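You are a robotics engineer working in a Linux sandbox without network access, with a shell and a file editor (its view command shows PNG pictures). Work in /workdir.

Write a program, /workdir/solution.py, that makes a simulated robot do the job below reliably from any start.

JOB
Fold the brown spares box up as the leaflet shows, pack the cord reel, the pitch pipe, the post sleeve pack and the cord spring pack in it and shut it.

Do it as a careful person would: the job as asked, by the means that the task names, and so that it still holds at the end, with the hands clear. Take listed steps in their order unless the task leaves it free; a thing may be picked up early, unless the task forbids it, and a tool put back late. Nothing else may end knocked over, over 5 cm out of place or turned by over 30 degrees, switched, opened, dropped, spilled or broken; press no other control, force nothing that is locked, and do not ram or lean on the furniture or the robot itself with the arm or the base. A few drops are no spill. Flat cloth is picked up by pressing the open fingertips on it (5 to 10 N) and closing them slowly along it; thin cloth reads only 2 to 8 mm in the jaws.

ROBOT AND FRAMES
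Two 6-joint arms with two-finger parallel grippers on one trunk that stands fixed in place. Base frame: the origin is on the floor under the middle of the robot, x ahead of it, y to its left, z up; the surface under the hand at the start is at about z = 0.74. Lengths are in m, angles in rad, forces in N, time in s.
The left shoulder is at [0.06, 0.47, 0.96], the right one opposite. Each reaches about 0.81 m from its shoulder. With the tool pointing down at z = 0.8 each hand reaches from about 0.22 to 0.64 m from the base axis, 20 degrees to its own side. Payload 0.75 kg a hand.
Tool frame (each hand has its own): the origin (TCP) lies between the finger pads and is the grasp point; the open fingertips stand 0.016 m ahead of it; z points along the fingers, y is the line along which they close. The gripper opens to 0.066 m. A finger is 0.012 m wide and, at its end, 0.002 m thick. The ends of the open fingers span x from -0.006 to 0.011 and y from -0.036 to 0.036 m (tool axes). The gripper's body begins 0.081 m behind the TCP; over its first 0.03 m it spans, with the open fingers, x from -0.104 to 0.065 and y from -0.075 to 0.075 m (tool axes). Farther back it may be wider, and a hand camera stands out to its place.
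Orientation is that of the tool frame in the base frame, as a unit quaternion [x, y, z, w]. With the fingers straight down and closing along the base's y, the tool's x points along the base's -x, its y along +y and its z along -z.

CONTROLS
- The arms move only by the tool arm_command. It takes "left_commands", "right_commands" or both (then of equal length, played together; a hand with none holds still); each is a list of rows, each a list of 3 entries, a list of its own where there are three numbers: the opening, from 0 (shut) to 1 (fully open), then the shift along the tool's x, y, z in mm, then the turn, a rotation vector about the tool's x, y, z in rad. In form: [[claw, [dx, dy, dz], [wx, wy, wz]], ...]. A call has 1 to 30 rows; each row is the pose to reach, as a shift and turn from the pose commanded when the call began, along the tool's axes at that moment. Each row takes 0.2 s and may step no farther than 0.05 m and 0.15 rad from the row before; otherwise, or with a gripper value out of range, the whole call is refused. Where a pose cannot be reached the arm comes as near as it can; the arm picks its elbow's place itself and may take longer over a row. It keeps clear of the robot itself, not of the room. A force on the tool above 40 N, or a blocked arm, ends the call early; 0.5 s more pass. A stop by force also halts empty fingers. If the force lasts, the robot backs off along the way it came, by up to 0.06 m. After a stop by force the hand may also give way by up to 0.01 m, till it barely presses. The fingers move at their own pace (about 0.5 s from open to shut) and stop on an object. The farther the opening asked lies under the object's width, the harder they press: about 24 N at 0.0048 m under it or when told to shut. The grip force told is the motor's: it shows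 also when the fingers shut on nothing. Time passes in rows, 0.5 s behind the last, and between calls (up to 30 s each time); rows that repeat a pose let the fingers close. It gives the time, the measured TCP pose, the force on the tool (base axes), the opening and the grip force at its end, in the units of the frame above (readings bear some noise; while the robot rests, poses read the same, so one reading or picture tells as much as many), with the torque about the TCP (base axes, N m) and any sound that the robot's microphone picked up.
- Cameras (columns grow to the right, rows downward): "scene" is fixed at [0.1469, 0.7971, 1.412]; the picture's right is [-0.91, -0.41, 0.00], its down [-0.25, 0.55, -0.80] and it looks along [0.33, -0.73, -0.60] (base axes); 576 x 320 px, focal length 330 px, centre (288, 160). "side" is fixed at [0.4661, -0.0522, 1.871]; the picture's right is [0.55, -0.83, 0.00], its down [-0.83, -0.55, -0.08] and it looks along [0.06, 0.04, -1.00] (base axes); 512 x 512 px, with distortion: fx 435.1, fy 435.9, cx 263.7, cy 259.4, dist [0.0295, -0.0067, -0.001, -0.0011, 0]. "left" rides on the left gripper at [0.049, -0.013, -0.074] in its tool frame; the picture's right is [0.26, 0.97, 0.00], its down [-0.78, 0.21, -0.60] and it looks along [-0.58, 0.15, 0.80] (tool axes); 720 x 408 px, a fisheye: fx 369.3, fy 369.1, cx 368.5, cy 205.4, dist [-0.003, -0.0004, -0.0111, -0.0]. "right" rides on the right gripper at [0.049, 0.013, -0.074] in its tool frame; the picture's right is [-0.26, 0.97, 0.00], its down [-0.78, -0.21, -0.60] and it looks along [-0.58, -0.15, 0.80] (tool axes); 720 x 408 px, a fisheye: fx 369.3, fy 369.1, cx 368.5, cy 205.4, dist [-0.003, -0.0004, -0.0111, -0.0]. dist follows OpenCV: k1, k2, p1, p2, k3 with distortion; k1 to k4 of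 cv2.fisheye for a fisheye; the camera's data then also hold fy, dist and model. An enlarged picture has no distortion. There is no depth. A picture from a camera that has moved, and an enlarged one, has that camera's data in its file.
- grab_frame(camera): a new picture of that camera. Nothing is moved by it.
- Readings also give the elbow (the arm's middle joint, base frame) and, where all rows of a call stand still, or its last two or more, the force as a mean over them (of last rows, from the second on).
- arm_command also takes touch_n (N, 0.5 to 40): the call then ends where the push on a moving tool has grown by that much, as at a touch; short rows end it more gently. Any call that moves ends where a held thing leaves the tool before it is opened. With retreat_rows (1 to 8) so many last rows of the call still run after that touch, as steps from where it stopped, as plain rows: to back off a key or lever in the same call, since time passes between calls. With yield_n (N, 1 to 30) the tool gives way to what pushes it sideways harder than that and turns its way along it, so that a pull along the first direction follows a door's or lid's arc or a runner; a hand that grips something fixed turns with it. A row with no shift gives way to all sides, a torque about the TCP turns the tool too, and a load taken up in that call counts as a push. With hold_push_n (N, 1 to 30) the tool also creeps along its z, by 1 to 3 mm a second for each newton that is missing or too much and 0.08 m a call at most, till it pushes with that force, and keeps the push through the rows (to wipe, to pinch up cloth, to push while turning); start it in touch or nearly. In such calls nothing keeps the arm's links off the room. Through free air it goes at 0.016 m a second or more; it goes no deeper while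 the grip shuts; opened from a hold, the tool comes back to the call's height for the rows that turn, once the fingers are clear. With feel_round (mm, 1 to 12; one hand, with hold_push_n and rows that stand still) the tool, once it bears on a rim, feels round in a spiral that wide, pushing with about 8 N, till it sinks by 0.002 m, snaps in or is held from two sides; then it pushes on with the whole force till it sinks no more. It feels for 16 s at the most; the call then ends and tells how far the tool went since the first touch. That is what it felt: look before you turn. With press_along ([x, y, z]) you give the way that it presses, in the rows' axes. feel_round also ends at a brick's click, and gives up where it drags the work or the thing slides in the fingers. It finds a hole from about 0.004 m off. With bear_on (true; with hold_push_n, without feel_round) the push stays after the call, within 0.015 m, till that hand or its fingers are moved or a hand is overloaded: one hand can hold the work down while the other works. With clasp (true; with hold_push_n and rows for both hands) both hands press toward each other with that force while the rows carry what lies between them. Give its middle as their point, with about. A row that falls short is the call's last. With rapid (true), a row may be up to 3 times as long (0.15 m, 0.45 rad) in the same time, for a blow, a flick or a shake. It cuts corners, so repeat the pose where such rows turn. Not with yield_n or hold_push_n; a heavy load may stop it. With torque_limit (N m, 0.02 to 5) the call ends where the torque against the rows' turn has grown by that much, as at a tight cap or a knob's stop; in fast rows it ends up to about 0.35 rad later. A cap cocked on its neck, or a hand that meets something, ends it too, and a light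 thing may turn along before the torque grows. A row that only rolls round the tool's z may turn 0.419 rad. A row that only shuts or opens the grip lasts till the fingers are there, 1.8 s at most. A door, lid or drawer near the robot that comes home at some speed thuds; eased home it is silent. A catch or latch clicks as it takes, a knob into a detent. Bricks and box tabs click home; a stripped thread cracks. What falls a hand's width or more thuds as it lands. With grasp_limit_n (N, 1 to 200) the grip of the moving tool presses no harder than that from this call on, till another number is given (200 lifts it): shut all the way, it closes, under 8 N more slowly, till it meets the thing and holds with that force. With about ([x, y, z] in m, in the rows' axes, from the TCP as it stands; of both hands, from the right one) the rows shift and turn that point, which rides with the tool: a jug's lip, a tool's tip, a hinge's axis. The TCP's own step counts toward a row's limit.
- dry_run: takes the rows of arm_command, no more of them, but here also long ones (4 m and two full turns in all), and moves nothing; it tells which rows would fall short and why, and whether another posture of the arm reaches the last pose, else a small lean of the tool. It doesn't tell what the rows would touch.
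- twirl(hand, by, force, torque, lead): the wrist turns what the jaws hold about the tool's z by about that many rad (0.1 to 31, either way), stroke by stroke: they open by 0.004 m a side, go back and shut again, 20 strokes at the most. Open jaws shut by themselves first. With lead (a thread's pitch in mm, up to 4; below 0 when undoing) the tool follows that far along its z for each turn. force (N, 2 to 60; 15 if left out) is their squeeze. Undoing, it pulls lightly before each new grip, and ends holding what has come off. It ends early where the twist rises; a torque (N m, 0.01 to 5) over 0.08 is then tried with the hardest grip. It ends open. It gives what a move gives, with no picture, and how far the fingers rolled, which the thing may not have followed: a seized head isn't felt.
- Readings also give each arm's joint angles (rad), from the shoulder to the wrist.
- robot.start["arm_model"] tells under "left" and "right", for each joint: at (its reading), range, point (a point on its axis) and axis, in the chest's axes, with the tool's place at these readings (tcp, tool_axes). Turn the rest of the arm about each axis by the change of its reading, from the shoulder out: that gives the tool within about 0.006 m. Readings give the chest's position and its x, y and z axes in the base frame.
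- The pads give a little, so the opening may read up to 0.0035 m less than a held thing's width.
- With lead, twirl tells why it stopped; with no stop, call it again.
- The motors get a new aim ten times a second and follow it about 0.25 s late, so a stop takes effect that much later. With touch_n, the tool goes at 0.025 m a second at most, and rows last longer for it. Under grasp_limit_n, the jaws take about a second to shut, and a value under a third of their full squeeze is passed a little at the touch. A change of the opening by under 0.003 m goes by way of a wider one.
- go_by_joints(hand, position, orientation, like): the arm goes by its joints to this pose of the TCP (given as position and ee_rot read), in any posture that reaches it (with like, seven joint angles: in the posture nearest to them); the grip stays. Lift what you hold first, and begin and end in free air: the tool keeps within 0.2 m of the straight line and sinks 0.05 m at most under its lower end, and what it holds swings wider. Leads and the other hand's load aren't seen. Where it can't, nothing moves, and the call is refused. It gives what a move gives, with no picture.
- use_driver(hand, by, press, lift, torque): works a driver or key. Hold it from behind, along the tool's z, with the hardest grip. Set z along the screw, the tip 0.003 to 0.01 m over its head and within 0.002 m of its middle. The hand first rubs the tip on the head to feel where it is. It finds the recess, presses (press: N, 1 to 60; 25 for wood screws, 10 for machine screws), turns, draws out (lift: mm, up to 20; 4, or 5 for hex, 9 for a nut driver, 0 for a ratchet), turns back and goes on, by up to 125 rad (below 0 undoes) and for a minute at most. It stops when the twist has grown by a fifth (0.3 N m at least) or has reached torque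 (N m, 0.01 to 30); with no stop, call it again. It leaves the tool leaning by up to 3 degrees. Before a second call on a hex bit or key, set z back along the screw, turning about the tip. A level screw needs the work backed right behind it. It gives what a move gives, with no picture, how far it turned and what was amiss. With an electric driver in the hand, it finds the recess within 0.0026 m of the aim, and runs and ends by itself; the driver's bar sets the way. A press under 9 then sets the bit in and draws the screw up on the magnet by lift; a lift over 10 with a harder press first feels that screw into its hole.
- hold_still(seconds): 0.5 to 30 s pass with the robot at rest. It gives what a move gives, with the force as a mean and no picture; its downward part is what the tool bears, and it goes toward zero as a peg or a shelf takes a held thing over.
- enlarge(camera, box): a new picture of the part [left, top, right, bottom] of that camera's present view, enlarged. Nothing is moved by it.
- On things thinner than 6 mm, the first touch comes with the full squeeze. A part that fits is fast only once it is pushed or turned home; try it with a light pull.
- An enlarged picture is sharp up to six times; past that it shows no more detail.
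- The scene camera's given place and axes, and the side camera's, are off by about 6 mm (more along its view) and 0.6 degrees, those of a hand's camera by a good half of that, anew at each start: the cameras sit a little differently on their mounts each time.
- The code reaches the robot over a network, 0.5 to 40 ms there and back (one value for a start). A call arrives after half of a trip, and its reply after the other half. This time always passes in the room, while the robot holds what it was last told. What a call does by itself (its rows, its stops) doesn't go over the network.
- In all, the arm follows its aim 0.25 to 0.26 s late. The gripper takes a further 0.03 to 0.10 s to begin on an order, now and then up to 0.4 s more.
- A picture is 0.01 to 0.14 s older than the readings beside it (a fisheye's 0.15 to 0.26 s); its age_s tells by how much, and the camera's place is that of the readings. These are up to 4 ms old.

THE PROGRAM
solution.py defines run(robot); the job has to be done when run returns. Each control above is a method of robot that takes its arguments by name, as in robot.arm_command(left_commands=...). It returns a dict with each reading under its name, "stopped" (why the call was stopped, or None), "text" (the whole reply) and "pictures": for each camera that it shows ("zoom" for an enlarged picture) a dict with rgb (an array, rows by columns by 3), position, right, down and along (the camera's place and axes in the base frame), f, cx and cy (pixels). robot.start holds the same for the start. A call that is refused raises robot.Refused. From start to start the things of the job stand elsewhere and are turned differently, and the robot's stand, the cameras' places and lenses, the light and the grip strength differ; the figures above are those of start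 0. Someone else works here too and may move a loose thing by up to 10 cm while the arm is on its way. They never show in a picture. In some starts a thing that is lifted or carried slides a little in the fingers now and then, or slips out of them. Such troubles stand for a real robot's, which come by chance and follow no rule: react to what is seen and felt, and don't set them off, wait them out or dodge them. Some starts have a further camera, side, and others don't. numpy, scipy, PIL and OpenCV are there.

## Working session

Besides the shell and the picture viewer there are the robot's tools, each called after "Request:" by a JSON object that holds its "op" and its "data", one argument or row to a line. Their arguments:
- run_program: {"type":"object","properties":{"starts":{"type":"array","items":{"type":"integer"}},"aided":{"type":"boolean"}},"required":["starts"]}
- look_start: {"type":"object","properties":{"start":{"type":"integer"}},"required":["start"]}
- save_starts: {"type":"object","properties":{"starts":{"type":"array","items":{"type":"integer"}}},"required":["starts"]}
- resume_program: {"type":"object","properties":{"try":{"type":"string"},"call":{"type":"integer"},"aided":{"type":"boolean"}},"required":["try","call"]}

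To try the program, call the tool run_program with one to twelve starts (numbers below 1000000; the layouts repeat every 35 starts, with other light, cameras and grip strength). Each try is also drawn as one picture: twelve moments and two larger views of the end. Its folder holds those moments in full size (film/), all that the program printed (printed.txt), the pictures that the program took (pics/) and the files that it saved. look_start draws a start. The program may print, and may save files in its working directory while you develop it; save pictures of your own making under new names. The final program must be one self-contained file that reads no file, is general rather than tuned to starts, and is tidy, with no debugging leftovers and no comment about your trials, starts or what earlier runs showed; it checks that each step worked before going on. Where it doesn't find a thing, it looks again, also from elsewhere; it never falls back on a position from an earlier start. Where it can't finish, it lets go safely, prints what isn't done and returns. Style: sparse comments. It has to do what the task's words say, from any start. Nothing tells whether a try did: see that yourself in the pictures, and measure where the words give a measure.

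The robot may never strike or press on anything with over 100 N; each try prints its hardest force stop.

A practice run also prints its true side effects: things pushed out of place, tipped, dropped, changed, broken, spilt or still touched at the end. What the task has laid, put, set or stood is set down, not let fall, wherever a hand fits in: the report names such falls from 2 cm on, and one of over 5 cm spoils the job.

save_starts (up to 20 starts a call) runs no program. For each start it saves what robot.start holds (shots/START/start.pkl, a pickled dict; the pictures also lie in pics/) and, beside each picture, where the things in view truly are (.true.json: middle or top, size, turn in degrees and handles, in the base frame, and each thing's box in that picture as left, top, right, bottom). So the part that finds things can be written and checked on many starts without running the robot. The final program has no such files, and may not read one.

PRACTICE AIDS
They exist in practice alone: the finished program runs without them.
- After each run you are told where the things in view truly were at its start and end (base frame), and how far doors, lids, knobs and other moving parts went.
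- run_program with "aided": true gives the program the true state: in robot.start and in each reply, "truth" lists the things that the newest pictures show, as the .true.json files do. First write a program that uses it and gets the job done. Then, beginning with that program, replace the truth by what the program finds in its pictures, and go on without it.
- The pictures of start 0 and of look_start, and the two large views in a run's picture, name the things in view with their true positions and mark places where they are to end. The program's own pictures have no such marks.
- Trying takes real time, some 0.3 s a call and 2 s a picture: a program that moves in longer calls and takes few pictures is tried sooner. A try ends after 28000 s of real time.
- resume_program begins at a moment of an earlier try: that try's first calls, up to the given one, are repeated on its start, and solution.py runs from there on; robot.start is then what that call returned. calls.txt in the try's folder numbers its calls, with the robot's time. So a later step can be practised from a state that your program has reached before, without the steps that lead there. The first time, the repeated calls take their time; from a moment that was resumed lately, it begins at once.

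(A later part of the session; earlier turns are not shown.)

```bash
cd /workdir; cat src/a_base.py src/b_arm.py
```

```text
import re
from copy import deepcopy
from functools import cached_property, partial
from itertools import product

import cv2
import numpy as np
from scipy.ndimage import map_coordinates
from scipy.spatial.distance import cdist
from scipy.spatial.transform import Rotation

A = np.array
MM = 1e-3
TABLE = 0.74
CARD = 0.003
X, Y, Z = np.eye(3)
rad = np.radians


class Failed(Exception):
    """A step that cannot go on as planned."""


class Stopped(Failed):
    """A move that the robot broke off."""


def unit(v):
    v = np.asarray(v, float)
    return v / np.linalg.norm(v)


def cross(a, b):
    return A([a[1] * b[2] - a[2] * b[1], a[2] * b[0] - a[0] * b[2], a[0] * b[1] - a[1] * b[0]])


def rot(v):
    return cv2.Rodrigues(np.asarray(v, float))[0]


def log_rot(R):
    return Rotation.from_matrix(R).as_rotvec()


def rot_y(a):
    c, s = np.cos(a), np.sin(a)
    return A([[c, 0, s], [0, 1, 0], [-s, 0, c]])


def rot_z(a):
    c, s = np.cos(a), np.sin(a)
    return A([[c, -s, 0], [s, c, 0], [0, 0, 1]])


def wrap(a):
    return (a + np.pi) % (2 * np.pi) - np.pi


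def bearing(way):
    return np.degrees(np.arctan2(way[1], way[0]))


def frame(z, y):
    z = unit(z)
    y = unit(np.asarray(y, float) - z * (z @ y))
    return np.column_stack([cross(y, z), y, z])


def leaning(heading, lean, roll=0.0):
    """Fingers lean towards a heading, from straight down (degrees)."""
    return rot_z(rad(heading)) @ rot_y(-rad(lean)) @ np.diag([-1.0, 1, -1]) @ rot_z(rad(roll))


# ---------------------------------------------------------------- arms

UPPER, FORE, HAND, ELBOW_BEND = 0.3059, 0.3, 0.1997, 0.1974
TIP = A([0.003, 0.0, 0.016])
Q_LOW = A([-3.0, -1.75, 0.45, -2.6, 0.2, -2.95])
Q_HIGH = A([3.0, 1.19, 3.0, 2.6, 2.15, 2.95])
STIFFNESS = A([150.0, 200.0, 200.0, 40.0, 60.0, 20.0])
FULL_OPEN = 0.066
PLATFORM = A([0.18, 0, 0.833])
# fingers, rail, both cameras and wrist, as spans in mm from the fingertips
BLOCKS = [((-15, 15), (-45, 45), (-75, -30)), ((-25, 22), (-75, 75), (-130, -97)), ((-107, -55), (-22, 22), (-145, -105)),
          ((27, 62), (-30, 30), (-125, -88)), ((-28, 25), (-30, 30), (-235, -130))]
BODY = A([p for block in BLOCKS for p in product(*(np.linspace(a, b, 2 + (b - a) // 30) for a, b in block))]) * MM


def off_platform(points):
    return np.hypot(*np.maximum(points - PLATFORM, 0).T[::2]).min()


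class Arm:
    """Poses are those of the shut fingertips, corrected by the calibration."""

    def __init__(self, name):
        self.name = name
        self.side = 1 if name == 'left' else -1
        self.shoulder = A([0.06, 0.47 * self.side, 0.96])
        self.home = A([0.46, 0.39 * self.side, TABLE])
        self.signs = A([-1, 1, 1, -1, 1, -1]) if name == 'left' else np.ones(6)
        self.errors = np.zeros(16)
        self.trim = np.zeros((2, 6))
        self.sight = True

    def chain(self, q):
        base = rot_z(q[0])
        elbow = self.shoulder + base @ rot_y(q[1] + ELBOW_BEND)[:, 2] * UPPER
        fore = base @ rot_y(q[1] + q[2])
        wrist = elbow + fore[:, 2] * FORE
        rolled = fore @ rot_z(q[3])
        R = rolled @ rot_y(q[4]) @ rot_z(q[5])
        points = [self.shoulder, self.shoulder, elbow, wrist, wrist, wrist]
        axes = [Z, base[:, 1], base[:, 1], fore[:, 2], rolled[:, 1], R[:, 2]]
        return wrist + R[:, 2] * HAND, R, points, axes

    def tip(self, q):
        p, R = self.chain(q)[:2]
        return p + R @ TIP, R

    def body(self, q):
        p, R = self.tip(q)
        return BODY @ R.T + p

    def jacobian(self, q):
        p, R, points, axes = self.chain(q)
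        p = p + R @ TIP
        return A([[*cross(a, p - o), *a] for o, a in zip(points, axes)]).T

    def solve(self, p, R):
        """Joints for a pose, with the wrist bent downward; None if there are none."""
        w = p - R @ (TIP + Z * HAND) - self.shoulder
        r = np.hypot(w[0], w[1])
        c = (r * r + w[2] ** 2 - UPPER ** 2 - FORE ** 2) / (2 * UPPER * FORE)
        if abs(c) > 1:
            return None
        bend = np.arccos(c)
        q0 = np.arctan2(w[1], w[0])
        q1 = np.arctan2(r, w[2]) - np.arctan2(FORE * np.sin(bend), UPPER + FORE * c) - ELBOW_BEND
        q2 = bend + ELBOW_BEND
        M = (rot_z(q0) @ rot_y(q1 + q2)).T @ R
        q = A([q0, q1, q2, np.arctan2(M[1, 2], M[0, 2]), np.arccos(min(M[2, 2], 1)), np.arctan2(M[2, 1], -M[2, 0])])
        return q if np.all(q > Q_LOW) and np.all(q < Q_HIGH) else None

    def easy(self, p, R):
        """Joints for a pose that keeps off the limits and off the robot's platform; else None."""
        q = self.solve(p, R)
        return q if q is not None and q[2] > 0.55 and abs(q[5]) < 2.8 and off_platform(self.body(q)) > 0.017 else None

    def joints_at(self, p, R, near):
        q = near.copy()
        for _ in range(3):
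            at, turn = self.tip(q)
            J = self.jacobian(q) * A([1, 1, 1, 0.2, 0.2, 0.2])[:, None]
            miss = np.r_[p - at, 0.2 * log_rot(R @ turn.T)]
            q += np.linalg.solve(J.T @ J + 1e-4 * np.eye(6), J.T @ miss)
        return q

    def load(self, q):
        _, R, points, axes = self.chain(q)
        elbow, wrist = points[2], points[3]
        masses = [(elbow, 0.8), ((elbow + wrist) / 2, 0.9), (wrist, 0.3), (wrist + R @ [-0.015, 0, 0.1], 0.7)]
        return A([sum(-9.81 * m * cross(at - points[j], Z) @ axes[j] for at, m in masses[first:])
                  for j, first in ((1, 0), (2, 1), (3, 3), (4, 3))]) - [7, 3.5, 0, 0]

    def offset(self, q, errors=None, load=None):
        errors = self.errors if errors is None else errors
        d = errors[:6].copy()
        d[1:5] += errors[6:10] * (self.load(q) if load is None else load)
        return d

    @staticmethod
    def slack(load):
        """How far the joints sag behind their aim, and how far friction holds them back either way."""
        sag = np.r_[0, load * [2.24, 1.56, 11.7, 2.0] + [19.0, 5.8, 0, 0], 0]
        return sag * 1e-3, A([2.8, 17.3 + load[0], 8.6, 3.2, 5.2, 3.0]) * 1e-3

    def read(self, reply):
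        R = Rotation.from_quat(reply[self.name + '_ee_rot']).as_matrix()
        p = A(reply[self.name + '_position'])
        near = A(reply[self.name + '_joint angles'])[[0, 1, 3, 4, 5, 6]] * self.signs
        self.motors = self.joints_at(p + R @ TIP, R, near)
        self.width = reply[self.name + '_grip_width']
        self.squeeze = reply.get(self.name + '_finger_force', 0)
        self.felt = A(reply[self.name + '_contact_force'])

    @property
    def q(self):
        return self.motors + self.offset(self.motors)

    @property
    def pose(self):
        return self.tip(self.q)

    def within_reach(self, p, R):
        """The place itself, or the nearest at that height that the arm reaches."""
        places = p + np.outer(np.arange(0, 0.21, 0.02), unit((self.home - p) * [1, 1, 0]))
        return next((place for place in places if self.solve(place, R) is not None), p)

    def holding_pose(self):
        """The command that keeps the arm where it is; the robot goes on from it after a stop."""
        return self.chain(self.motors - 0.9 * self.slack(self.load(self.motors))[0])[:2]

    def rest_here(self):
        self.command, self.aim_q, self.aim = self.holding_pose(), self.q, self.pose
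        self.force, self.way = np.zeros(3), np.zeros(6)

    def correct(self, errors):
        self.aim_q = self.aim_q + self.offset(self.aim_q, errors) - self.offset(self.aim_q)
        self.aim, self.errors = self.tip(self.aim_q), errors

    def command_for(self, q, force):
        """Motor aim that brings the joints to q through friction, pressing with force."""
        step = q - self.aim_q
        self.way = np.clip(self.way + step / 0.002, -1, 1)
        self.aim_q = q
        load = self.load(q)
        (sag, play), (up, down) = self.slack(load), self.trim
        lead = (up + down) / 2 - sag + self.way * ((up - down) / 2 + play)
        press = self.jacobian(q)[:3].T @ force / STIFFNESS
        return self.chain(q - self.offset(q, load=load) + lead + press)[:2]


class Goal:
    def __init__(self, p=None, R=None, grip=None, force=None):
        self.p, self.R, self.grip, self.force = p, R, grip, force


class Rig:
    def __init__(self, robot):
        self.robot, self.clicks = robot, 0
        self.errors = {name: np.zeros(len(spread)) for name, spread in SPREADS.items()}
        self.scene = View(robot.start['pictures']['scene'], 'scene', None, self.errors['scene'])
        self.left, self.right = self.arms = Arm('left'), Arm('right')
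        for arm in self.arms:
            arm.read(robot.start)
            arm.grip = min(1.0, arm.width / FULL_OPEN)
            arm.rest_here()
        self.reset_commands()

    def call(self, name, **arguments):
        reply = getattr(self.robot, name)(**arguments)
        if 'left_position' in reply:
            for arm in self.arms:
                arm.read(reply)
        self.clicks += reply['text'].count('click')
        return reply

    def rows(self, paths, speed):
        """Cuts the straight pieces between goals into rows of equal number for all arms."""
        now = {a: (*a.aim, a.grip, a.force, a.aim_q) for a in paths}
        rows = {a: [] for a in paths}
        for k in range(max(map(len, paths.values()))):
            ends, n = {}, 1
            for a, path in paths.items():
                g = path[k] if k < len(path) else Goal()
                given = (g.p, g.R, g.grip, g.force)
                p, R, grip, force = (old if new is None else new for old, new in zip(now[a], given))
                turn = log_rot(now[a][1].T @ R)
                ends[a] = A(p, float), turn, grip, A(force, float)
                way = np.linalg.norm(p - now[a][0]) + np.linalg.norm(force - now[a][3]) * MM
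                n = max(n, way / (0.2 * speed), np.linalg.norm(turn) / min(0.13, 1.6 * speed))
            n = int(np.ceil(n))
            for a in paths:
                p0, R0, _, f0, _ = now[a]
                p, turn, grip, force = ends[a]
                for s in np.arange(1, n + 1) / n:
                    at, R = p0 + (p - p0) * s, R0 @ rot(turn * s)
                    q = a.solve(at, R)
                    if q is None:
                        raise Failed(f'the {a.name} hand does not reach {at.round(3)}')
                    now[a] = (at, R, grip, f0 + (force - f0) * s, q)
                    rows[a].append(now[a])
        return rows

    @staticmethod
    def small_steps(commands):
        steps = {a: [] for a in commands}
        last = {a: a.command for a in commands}
        for row in zip(*commands.values()):
            new = dict(zip(commands, row))
            turns = {a: log_rot(last[a][1].T @ new[a][1]) for a in new}
            n = int(np.ceil(max(max(np.linalg.norm(new[a][0] - last[a][0]) / 0.049,
                                    np.linalg.norm(turns[a]) / 0.148, 0.1) for a in new)))
            for a, (p, _, grip) in new.items():
                steps[a] += [(last[a][0] + (p - last[a][0]) * s, last[a][1] @ rot(turns[a] * s), grip)
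                             for s in np.arange(1, n + 1) / n]
            last = new
        return steps

    def play(self, rows, carrying=False, **options):
        """Card that gives way under a finger does not end the move."""
        commands = {a: [(*a.command_for(q, force), grip) for _, _, grip, force, q in rows[a]] for a in rows}
        for a in rows:
            p, R, a.grip, a.force, _ = rows[a][-1]
            a.aim = p, R
        for _ in range(40):
            commands = self.small_steps(commands)
            total = len(next(iter(commands.values())))
            if not total:
                break
            done = int(np.ceil(total / np.ceil(total / 22)))
            arguments = {}
            for a, path in commands.items():
                p0, R0 = a.command
                arguments[a.name + '_commands'] = [[float(grip), (R0.T @ (p - p0) / MM).tolist(), log_rot(R0.T @ R).tolist()]
                                                   for p, R, grip in path[:done]]
                a.command = path[done - 1][:2]
            reply = self.call('arm_command', **arguments, **options)
            stopped = reply['stopped']
            if stopped and 'left the tool' in stopped and not carrying:
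                done = int(re.search(r'in row (\d+)', reply['text']).group(1)) - 1
                for a in self.arms:
                    commands.setdefault(a, [(*a.command, a.grip)] * total)
                    a.command = a.holding_pose()
            elif stopped or 'hand out of reach' in reply['text']:
                for a in self.arms:
                    a.rest_here()
                raise Stopped(stopped or 'a hand fell short')
            commands = {a: path[done:] for a, path in commands.items()}

    def move(self, paths, speed=0.15, wait=0, **options):
        rows = self.rows(paths, speed)
        for a in rows:
            rows[a] += rows[a][-1:] * wait
        self.play(rows, **options)

    def go(self, arm, p=None, R=None, grip=None, force=None, **options):
        self.move({arm: [Goal(p, R, grip, force)]}, **options)

    def swing(self, goals, wait=0):
        """In free air: goes to the goals by the joints. One hand waits if the two would come close."""
        steps = {}
        for a, g in goals.items():
            q = a.solve(g.p, g.R)
            if q is None:
                raise Failed(f'the {a.name} hand does not reach {g.p.round(3)}')
            n = max(np.linalg.norm(g.p - a.aim[0]) / 0.045, np.abs(q - a.aim_q).max() / 0.12, 1)
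            steps[a] = np.linspace(a.aim_q, q, int(np.ceil(n)) + 1)
            a.trim[:] = 0
        longest = max(map(len, steps.values()))

        def timed(late, delay):
            return {a: [s[np.clip(k - delay * (a is late), 0, len(s) - 1)] for k in range(1, longest + delay + wait)]
                    for a, s in steps.items()}

        def room(path):
            return min(0.04, *(cdist(*map(Arm.body, path, row)).min() for row in zip(*path.values())))

        path = timed(None, 0)
        if len(goals) > 1 and room(path) < 0.04:
            path = max([path] + [timed(a, delay) for delay in (longest // 2, longest) for a in goals], key=room)
        grips = {a: a.grip if g.grip is None else g.grip for a, g in goals.items()}
        self.play({a: [(*a.tip(q), grips[a], np.zeros(3), q) for q in path[a]] for a in goals})

    def rise(self, *arms, height=0.1):
        low = [a for a in arms if a.aim[0][2] < TABLE + height - 0.01]
        if low:
            self.move({a: [Goal(force=np.zeros(3)), Goal(a.within_reach(A([*a.aim[0][:2], TABLE + height]), a.aim[1]))] for a in low})

    def travel(self, goals, height=0.1):
        """Up, across and straight down to the goals."""
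        self.rise(*goals, height=height)
        self.swing({a: Goal(A([*g.p[:2], max(g.p[2], TABLE + height)]), g.R, g.grip) for a, g in goals.items()})
        self.move({a: [Goal(g.p)] for a, g in goals.items()})

    def settle(self, *arms, within=0.0012):
        """In free air: takes out what friction has left between aim and pose."""
        for _ in range(4):
            off = [a for a in arms if np.linalg.norm(a.pose[0] - a.aim[0]) > within]
            if not off:
                break
            for a in off:
                miss = a.aim_q - a.q
                miss /= max(1, np.abs(miss).max() / 0.014)
                stuck = np.abs(miss) > 0.0012
                a.trim += A([a.way > 0.9, a.way < -0.9]) * stuck * miss * 0.8
                a.way = np.where(stuck, np.sign(miss), a.way)
            self.move({a: [Goal()] for a in off}, wait=1)

    def lag(self, arm, way):
        return (arm.aim[0] - arm.pose[0]) @ way

    def make_up(self, arm, way, most=6):
        """Pushes on along way, by at most that many newtons, till the hand reads as far as it was aimed."""
        for _ in range(3):
            more = min(most, self.lag(arm, way) * 500)
            if more < 0.6:
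                break
            most -= more
            self.go(arm, force=arm.force + way * more, speed=0.03, wait=1)

    def let_go(self, height):
        """Opens what is shut on something, rises, and sets the commanded poses anew."""
        moves = [{a: [Goal(grip=min(1, a.width / FULL_OPEN + 0.25), force=0 * Z)] * 3} for a in self.arms if a.width > 0.0012]
        moves += [{a: [Goal(A([*a.aim[0][:2], z]), force=0 * Z)]} for a in sorted(self.arms, key=lambda a: -a.aim[0][2])
                  for z in np.arange(a.aim[0][2] + 0.05, TABLE + height + 0.05, 0.05)]
        for move in moves:
            try:
                self.move(move, speed=0.1)
            except Failed:
                continue
        self.reset_commands()

    def reset_commands(self):
        """Rows count from the last command, which is only known for sure after a move by the joints."""
        for a in self.arms:
            p, R = a.holding_pose()
            try:
                self.call('go_by_joints', hand=a.name, position=p.tolist(), orientation=Rotation.from_matrix(R).as_quat().tolist(),
                          like=np.insert(a.motors * a.signs, 2, 0).tolist())
            except self.robot.Refused:
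                continue
            a.rest_here()
            a.command = p, R

    def look(self, arm):
        picture = self.call('grab_frame', camera=arm.name)['pictures'][arm.name]
        return View(picture, arm.name, arm, arm.errors)

    def overview(self, points):
        """The part of the scene camera's picture that holds the points, enlarged."""
        uv, size = self.scene.project(points), self.scene.card.shape[::-1]
        low, high = np.clip(uv.min(0), 0, A(size) - 40), np.clip(uv.max(0), 40, size)
        picture = self.call('enlarge', camera='scene', box=[int(v) for v in (*low, *high)])['pictures']['zoom']
        return View(picture, 'scene', None, self.errors['scene'])

    def look_from(self, goals):
        self.swing(goals, wait=2)
        return [self.look(a) for a in goals]

    def sees(self, box, arms):
        return misfit([self.look(a) for a in arms], box, 0) < 0.06

    def holds(self, arm, least, most):
        return least < arm.width / MM < most


class Rehearsal(Rig):
    """Goes through moves without the robot; fails where an arm lacks reach or room."""

    def __init__(self, rig):
        self.left, self.right = self.arms = deepcopy(rig.arms)
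        self.clicks = rig.clicks

    def play(self, rows, **options):
        for a in rows:
            for *_, q in rows[a][::-2]:
                body = a.body(q)
                if off_platform(body) < 0.014 or np.max(body @ [1, 0, -0.45]) > 0.6 - 0.45 * TABLE:
                    raise Failed(f'the {a.name} hand has no room')
            p, R, a.grip, a.force, a.aim_q = rows[a][-1]
            a.aim = p, R

    def lag(self, arm, way):
        return 0

    def granted(self, *arguments, **options):
        return True

    settle = make_up = sees = holds = granted
```

```bash
cd /workdir; cat src/c_box.py src/f_pack.py
```

```text
# ---------------------------------------------------------------- the box

def mirrored(half):
    return half + [(-x, y) for x, y in half[::-1]]


# parent, a point of the crease, the way out from it, and the outline, all in mm on the flat blank
PANELS = {
    'base': ('table', (-98, 0), (1, 0), mirrored([(96.5, -86.6), (96.5, 86.6)])),
    'front_wall': ('base', (0, -86.6), (0, -1), mirrored([(97.8, -137.5), (97.8, -86.6)])),
    'wall_top': ('front_wall', (0, -137.5), (0, -1), mirrored([(93.6, -144.3), (93.6, -137.5)])),
    'inner_wall': ('wall_top', (0, -144.3), (0, -1), mirrored([
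        (35.8, -193.3), (37.9, -196.1), (68.8, -196.1), (70.8, -193.3), (90.7, -193.3), (93.3, -144.3)])),
    'back_wall': ('base', (0, 86.6), (0, 1), mirrored([(96.5, 86.6), (96.2, 137.5)])),
    'lid': ('back_wall', (0, 137.5), (0, 1), mirrored([(92, 137.5), (92, 300.5)])),
    'flap': ('lid', (0, 300.5), (0, 1), mirrored([(86.6, 300.5), (75, 342.5)])),
}
SIDES = {1: 'far', -1: 'near'}
for _s, _name in SIDES.items():
    for _part, _parent, _crease, _out, _outline in (
            ('side', 'base', (96.5, 0), (1, 0), [(96.5, -83.3), (147.3, -83.3), (147.3, 83.3), (96.5, 83.3)]),
            ('front_ear', _name + '_side', (0, -83.3), (0, -1),
             [(99.7, -142.3), (135.4, -142.3), (145.3, -122.3), (145.3, -83.3), (99.7, -83.3)]),
            ('back_ear', _name + '_side', (0, 83.3), (0, 1),
             [(99.7, 83.3), (145.3, 83.3), (145.3, 121.5), (135.4, 141.2), (99.7, 141.2)]),
            ('wing', 'lid', (92, 0), (1, 0), [(92, 144), (100.1, 145.2), (109, 151.2), (117.2, 160.5), (126.1, 173.9),
                                              (134.5, 190.6), (134.5, 276.5), (92, 293.3)])):
        PANELS[f'{_name}_{_part}'] = (_parent, A(_crease) * [_s, 1], A(_out) * [_s, 1], (A(_outline) * [_s, 1])[::_s])
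LID_PARTS = ('back_wall', 'lid', 'flap', 'far_wing', 'near_wing')
INDEX = {name: k for k, name in enumerate(PANELS)}


def borders(step, phase):
    """Points along the borders of all panels: their panels, places and directions."""
    rows = []
    for k, (*_, outline) in enumerate(PANELS.values()):
        corners = A(outline, float)
        for a, b in zip(corners, np.roll(corners, -1, 0)):
            n = int(np.ceil(np.linalg.norm(b - a) / step - phase))
            rows += [(k, *(a + (b - a) * (i + phase) / n), 1.5, *unit(b - a), 0) for i in range(n)]
    rows = A(rows)
    return rows[:, 0].astype(int), rows[:, 1:4], rows[:, 4:]


CORNERS, EDGES = borders(50, 0), borders(6, 0.5)


class Box:
    """Box axes, in mm: x towards the side that starts far from the robot, y towards the lid, z up from the table.

    The state is x, y and yaw in the base frame, then the angle of each panel's crease in degrees."""

    def __init__(self, state, mirror=None):
        self.state = np.r_[state, np.zeros(3 + len(PANELS) - len(state))]
        self.pose = self.state[:3]
        self.mirror = mirror or (1 if np.cos(state[2]) > 0 else -1)

    def __getitem__(self, panel):
        return self.state[3 + INDEX[panel]]

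    @property
    def lid_turn(self):
        return self['back_wall'] + self['lid']

    def changed(self, by):
        return Box(self.state + by, self.mirror)

    def placed(self, pose):
        return Box(np.r_[pose, self.state[3:]], self.mirror)

    def bent(self, **angles):
        return Box([*self.pose, *(angles.get(name, self[name]) for name in PANELS)], self.mirror)

    def moved_to(self, x, y, turn):
        """At x, with y counted towards the front wall and the far side turned that way by turn."""
        yaw = (0 if self.mirror > 0 else np.pi) - self.mirror * rad(turn)
        return self.placed([x, -self.mirror * y, self.pose[2] + wrap(yaw - self.pose[2])])

    def along(self, x, y, z=0.0):
        return rot_z(self.pose[2]) @ [self.mirror * x, y, z]

    def at(self, x, y, z=0.0):
        return A([*self.pose[:2], TABLE]) + self.along(x, y, z) * MM

    def local(self, p):
        return (p - self.at(0, 0)) @ rot_z(self.pose[2]) * [self.mirror, 1, 1] / MM

    def leaning(self, heading, lean):
        return leaning(bearing(self.along(np.cos(rad(heading)), np.sin(rad(heading)))), lean)

    @cached_property
    def frames(self):
        """For each panel, the matrix and shift that take points of the flat blank to the base frame."""
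        frames = {'table': (rot_z(self.pose[2]) * [self.mirror, 1, 1] * MM, self.at(0, 0))}
        for name, (parent, crease, out, _) in PANELS.items():
            M, shift = frames[parent]
            turn, crease = rot(A([out[1], -out[0], 0]) * rad(self[name])), A([*crease, 1.5])
            frames[name] = M @ turn, shift + M @ (crease - turn @ crease)
        return [A([frames[name][k] for name in PANELS]) for k in (0, 1)]

    def points(self, panels, places):
        return np.einsum('...ij,...j->...i', self.frames[0][panels], places) + self.frames[1][panels]

    def on(self, panel, x, y, z=1.5):
        return self.points(INDEX[panel], A([x, y, z], float))

    def way(self, panel, x, y, z=0.0):
        return unit(self.frames[0][INDEX[panel]] @ [x, y, z])

    def outlines(self):
        return self.points(*CORNERS[:2])


def painted(outlines, shape):
    """The mask of all panels, from their outlines in pixels."""
    mask = np.zeros(shape, np.uint8)
    for corners in np.split(np.round(outlines * 16).astype(np.int32), np.flatnonzero(np.diff(CORNERS[0])) + 1):
        cv2.fillPoly(mask, [corners], 1, shift=4)
    return mask


# ---------------------------------------------------------------- packing

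OVER_THINGS, OVER_WALLS = 0.034, 0.064


def gripping(p, R):
    """Where the fingertips are when they hold a thing whose foot is at p."""
    return p + R[:, 2] * [1, 1, 0] * 0.007 + Z * (0.005 + 0.02 * abs(R[2, 1]))


def looking(p, R):
    return gripping(p, R) + R @ [0.018, 0, -0.085]


def carries(arm, R, route, turn):
    """Whether the arm follows the route without a jump, turning the thing on the first leg."""
    poses = [(route[0] + (route[1] - route[0]) * s, rot_z(turn * s) @ R) for s in np.linspace(0, 1, 9)]
    joints = [arm.easy(gripping(p, R), R) for p, R in poses + [(p, poses[-1][1]) for p in route[2:]]]
    return all(q is not None for q in joints) and np.abs(np.diff(joints, axis=0)).max() < 1


class Packer(Folder):
    """Picks the things up and sets them down. A grasp is the hand's orientation, which turns with the thing."""

    def __init__(self, robot):
        super().__init__(robot)
        self.items = [Item(*row) for row in ITEMS]

    def others(self, item):
        return [i for i in self.items if i is not item and i.p is not None]

    def grasps(self, arm, item, most=45):
        """The grasps that the arm reaches, each with its cost; the most upright and roomy first."""
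        tops = [i.corners(*i.p[:2], i.yaw)[1] for i in self.others(item)]
        card = self.box.points(*EDGES[:2])[::3]
        near = np.vstack([[Z * 9], card[card[:, 2] > TABLE + 0.01], *tops, *((c + np.roll(c, 1, 0)) / 2 for c in tops)])
        headings = range(0, 360, 20) if item.round else np.degrees(item.yaw) + A([0, 180])
        found = []
        for heading, lean, tilt in product(headings, range(-min(most, 30), most + 1, 5), (0, 6, -6, 12, -12)[:5 if most else 1]):
            R = leaning(heading, lean) @ rot(X * rad(tilt))
            q = arm.easy(gripping(item.p, R), R)
            if q is not None and all(arm.easy(p, R) is not None for p in (gripping(item.p + Z * 0.04, R), looking(item.p, R))):
                tips = [item.p + Z * 0.015 + R[:, 1] * s * (item.size[1] / 2 + 0.012) for s in (1, -1)]
                room = cdist(np.vstack([tips, arm.body(q)]), near).min()
                found.append((abs(lean) + 3 * abs(tilt) + 2 * abs(q[5]) + 1500 * max(0, 0.022 - room), R))
        return sorted(found, key=lambda grasp: grasp[0])

    def carry(self, item, plan):
        """plan() gives the arm, the grasp, the route of the thing's foot, and its turn about the vertical."""
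        rig, was = self.rig, item.p
        arm, R = plan()[:2]
        rig.rise(arm, height=0.12)
        if not item.find(rig.look_from({arm: Goal(looking(item.p, R), R, 1)})):
            item.p = None
            raise Failed(f'the {item.name} is not where it was')
        if np.linalg.norm(item.p - was) > 0.015:
            raise Failed(f'the {item.name} has moved')

        arm, R, route, turn = plan()
        at, opening = gripping(item.p, R), min(1, (item.size[1] + 0.017) / FULL_OPEN)
        rig.swing({arm: Goal(at - R[:, 2] * 0.06, R, opening)})
        rig.go(arm, at - R[:, 2] * 0.03)
        rig.settle(arm)
        if not item.lies_there(rig.look(arm)):
            raise Failed(f'the {item.name} has moved')
        rig.go(arm, at, speed=0.06)
        rig.go(arm, grip=0, wait=4)
        item.p, down = None, rot_z(turn) @ R
        self.check_grip(arm, item)
        rig.move({arm: [Goal(at + Z * 0.01), Goal(gripping(route[0], R))]}, speed=0.06, carrying=True)
        rig.move({arm: [Goal(gripping(p, down), down) for p in route[1:-1]]}, speed=0.12, carrying=True)
        rig.settle(arm, within=0.002)
        self.check_grip(arm, item)
        rig.go(arm, gripping(route[-1], down), force=-Z, speed=0.06, carrying=True, wait=1)
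        rig.make_up(arm, -Z, 3)
        self.check_grip(arm, item)
        rig.go(arm, grip=(item.size[1] + 0.009) / FULL_OPEN, force=0 * Z, wait=3)
        item.p, item.yaw = A([*route[-1][:2], TABLE]), item.yaw + turn
        rig.go(arm, arm.aim[0] - down[:, 2] * 0.03, speed=0.08)
        rig.rise(arm, height=0.12)

    def check_grip(self, arm, item):
        self.note_item(f'width {arm.width * 1000:.1f}', item)
        if not -0.006 < arm.width - item.size[1] < 0.003:
            raise Failed(f'the {item.name} is not between the jaws')

    def by_nearness(self, item):
        return sorted(self.rig.arms, key=lambda a: np.linalg.norm(a.shoulder - item.p))

    def upright(self, item, within):
        arm = self.by_nearness(item)[0]
        return np.linalg.norm((item.p - arm.shoulder)[:2]) < within and bool(self.grasps(arm, item, 0))

    def set_aside(self, item, room):
        """Sets it down on the nearest cell of room where a hand can take it from above."""
        def plan():
            arm = self.by_nearness(item)[0]
            reach = np.linalg.norm((GRID - arm.shoulder)[..., :2], axis=2)
            apart = [np.linalg.norm(GRID - i.p, axis=2) > 0.095 for i in self.others(item)]
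            spots = GRID[np.all([room, reach > 0.23, reach < 0.53, GRID[..., 1] * arm.side > 0, *apart], 0)]
            spots = spots[np.argsort(np.linalg.norm(spots - item.p, axis=1))]
            for (_, R), to in product(self.grasps(arm, item)[:3], spots[::20]):
                turn = wrap(rad(bearing(to - arm.shoulder) - bearing(item.p - arm.shoulder)))
                route = [item.p + Z * OVER_THINGS, to + Z * OVER_THINGS, to]
                if carries(arm, R, route, turn):
                    return arm, R, route, turn
            raise Failed(f'no place is found to set the {item.name} aside')
        if self.grasps(self.by_nearness(item)[0], item):
            self.carry(item, plan)
        else:
            self.draw_near(item)

    def draw_near(self, item):
        """Draws a thing that no grasp reaches towards the middle of the arm's range, under a fingertip."""
        rig, arm = self.rig, self.by_nearness(item)[0]
        top = item.p + Z * item.size[2]
        to = top + unit((arm.home - top) * [1, 1, 0]) * 0.06
        R, item.p = reaching(arm, [top, to]), None
        rig.travel({arm: Goal(standing(top + Z * 0.015, R), R, 0)}, height=0.12)
        rig.move({arm: [Goal(standing(top, R), force=-Z * 4), Goal(standing(to, R))]}, speed=0.05)
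        rig.rise(arm)

    def put_in(self, item):
        """Brings it in over a side, well in front of the wings, with the hand's large camera turned from the lid."""
        box = self.box

        def plan():
            taken = [i.p for i in self.others(item) if i.packed]
            slots = product((37, -37) if item.round else (46, -46), (31, -28))
            free = [slot for slot in slots if all(np.linalg.norm(box.at(*slot) - p) > 0.045 for p in taken)]
            across, side = box.along(1, 0) if item.round else box.along(0, 1), np.sign(box.local(item.p)[0])
            for arm in self.by_nearness(item):
                ways = [(cost, R, wrap(rad(bearing(across * s) - bearing(R[:, 1]))))
                        for cost, R in self.grasps(arm, item, 0) for s in (1, -1)]
                ways.sort(key=lambda way: way[0] + 4 * abs(way[2]))
                for (x, y), (_, R, turn) in product(sorted(free, key=lambda slot: -slot[0] * side), ways):
                    route = [item.p + Z * OVER_THINGS, box.at(side * 155, -25) + Z * OVER_THINGS]
                    route += [box.at(*spot) + Z * OVER_WALLS for spot in ((side * 155, -25), (x, -25), (x, y))] + [box.at(x, y, 3)]
                    if rot_z(turn) @ R[:, 0] @ box.along(0, 1) > -0.5 and carries(arm, R, route, turn):
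                        return arm, R, route, turn
            raise Failed(f'no hand takes the {item.name} to the box')
        self.carry(item, plan)
```

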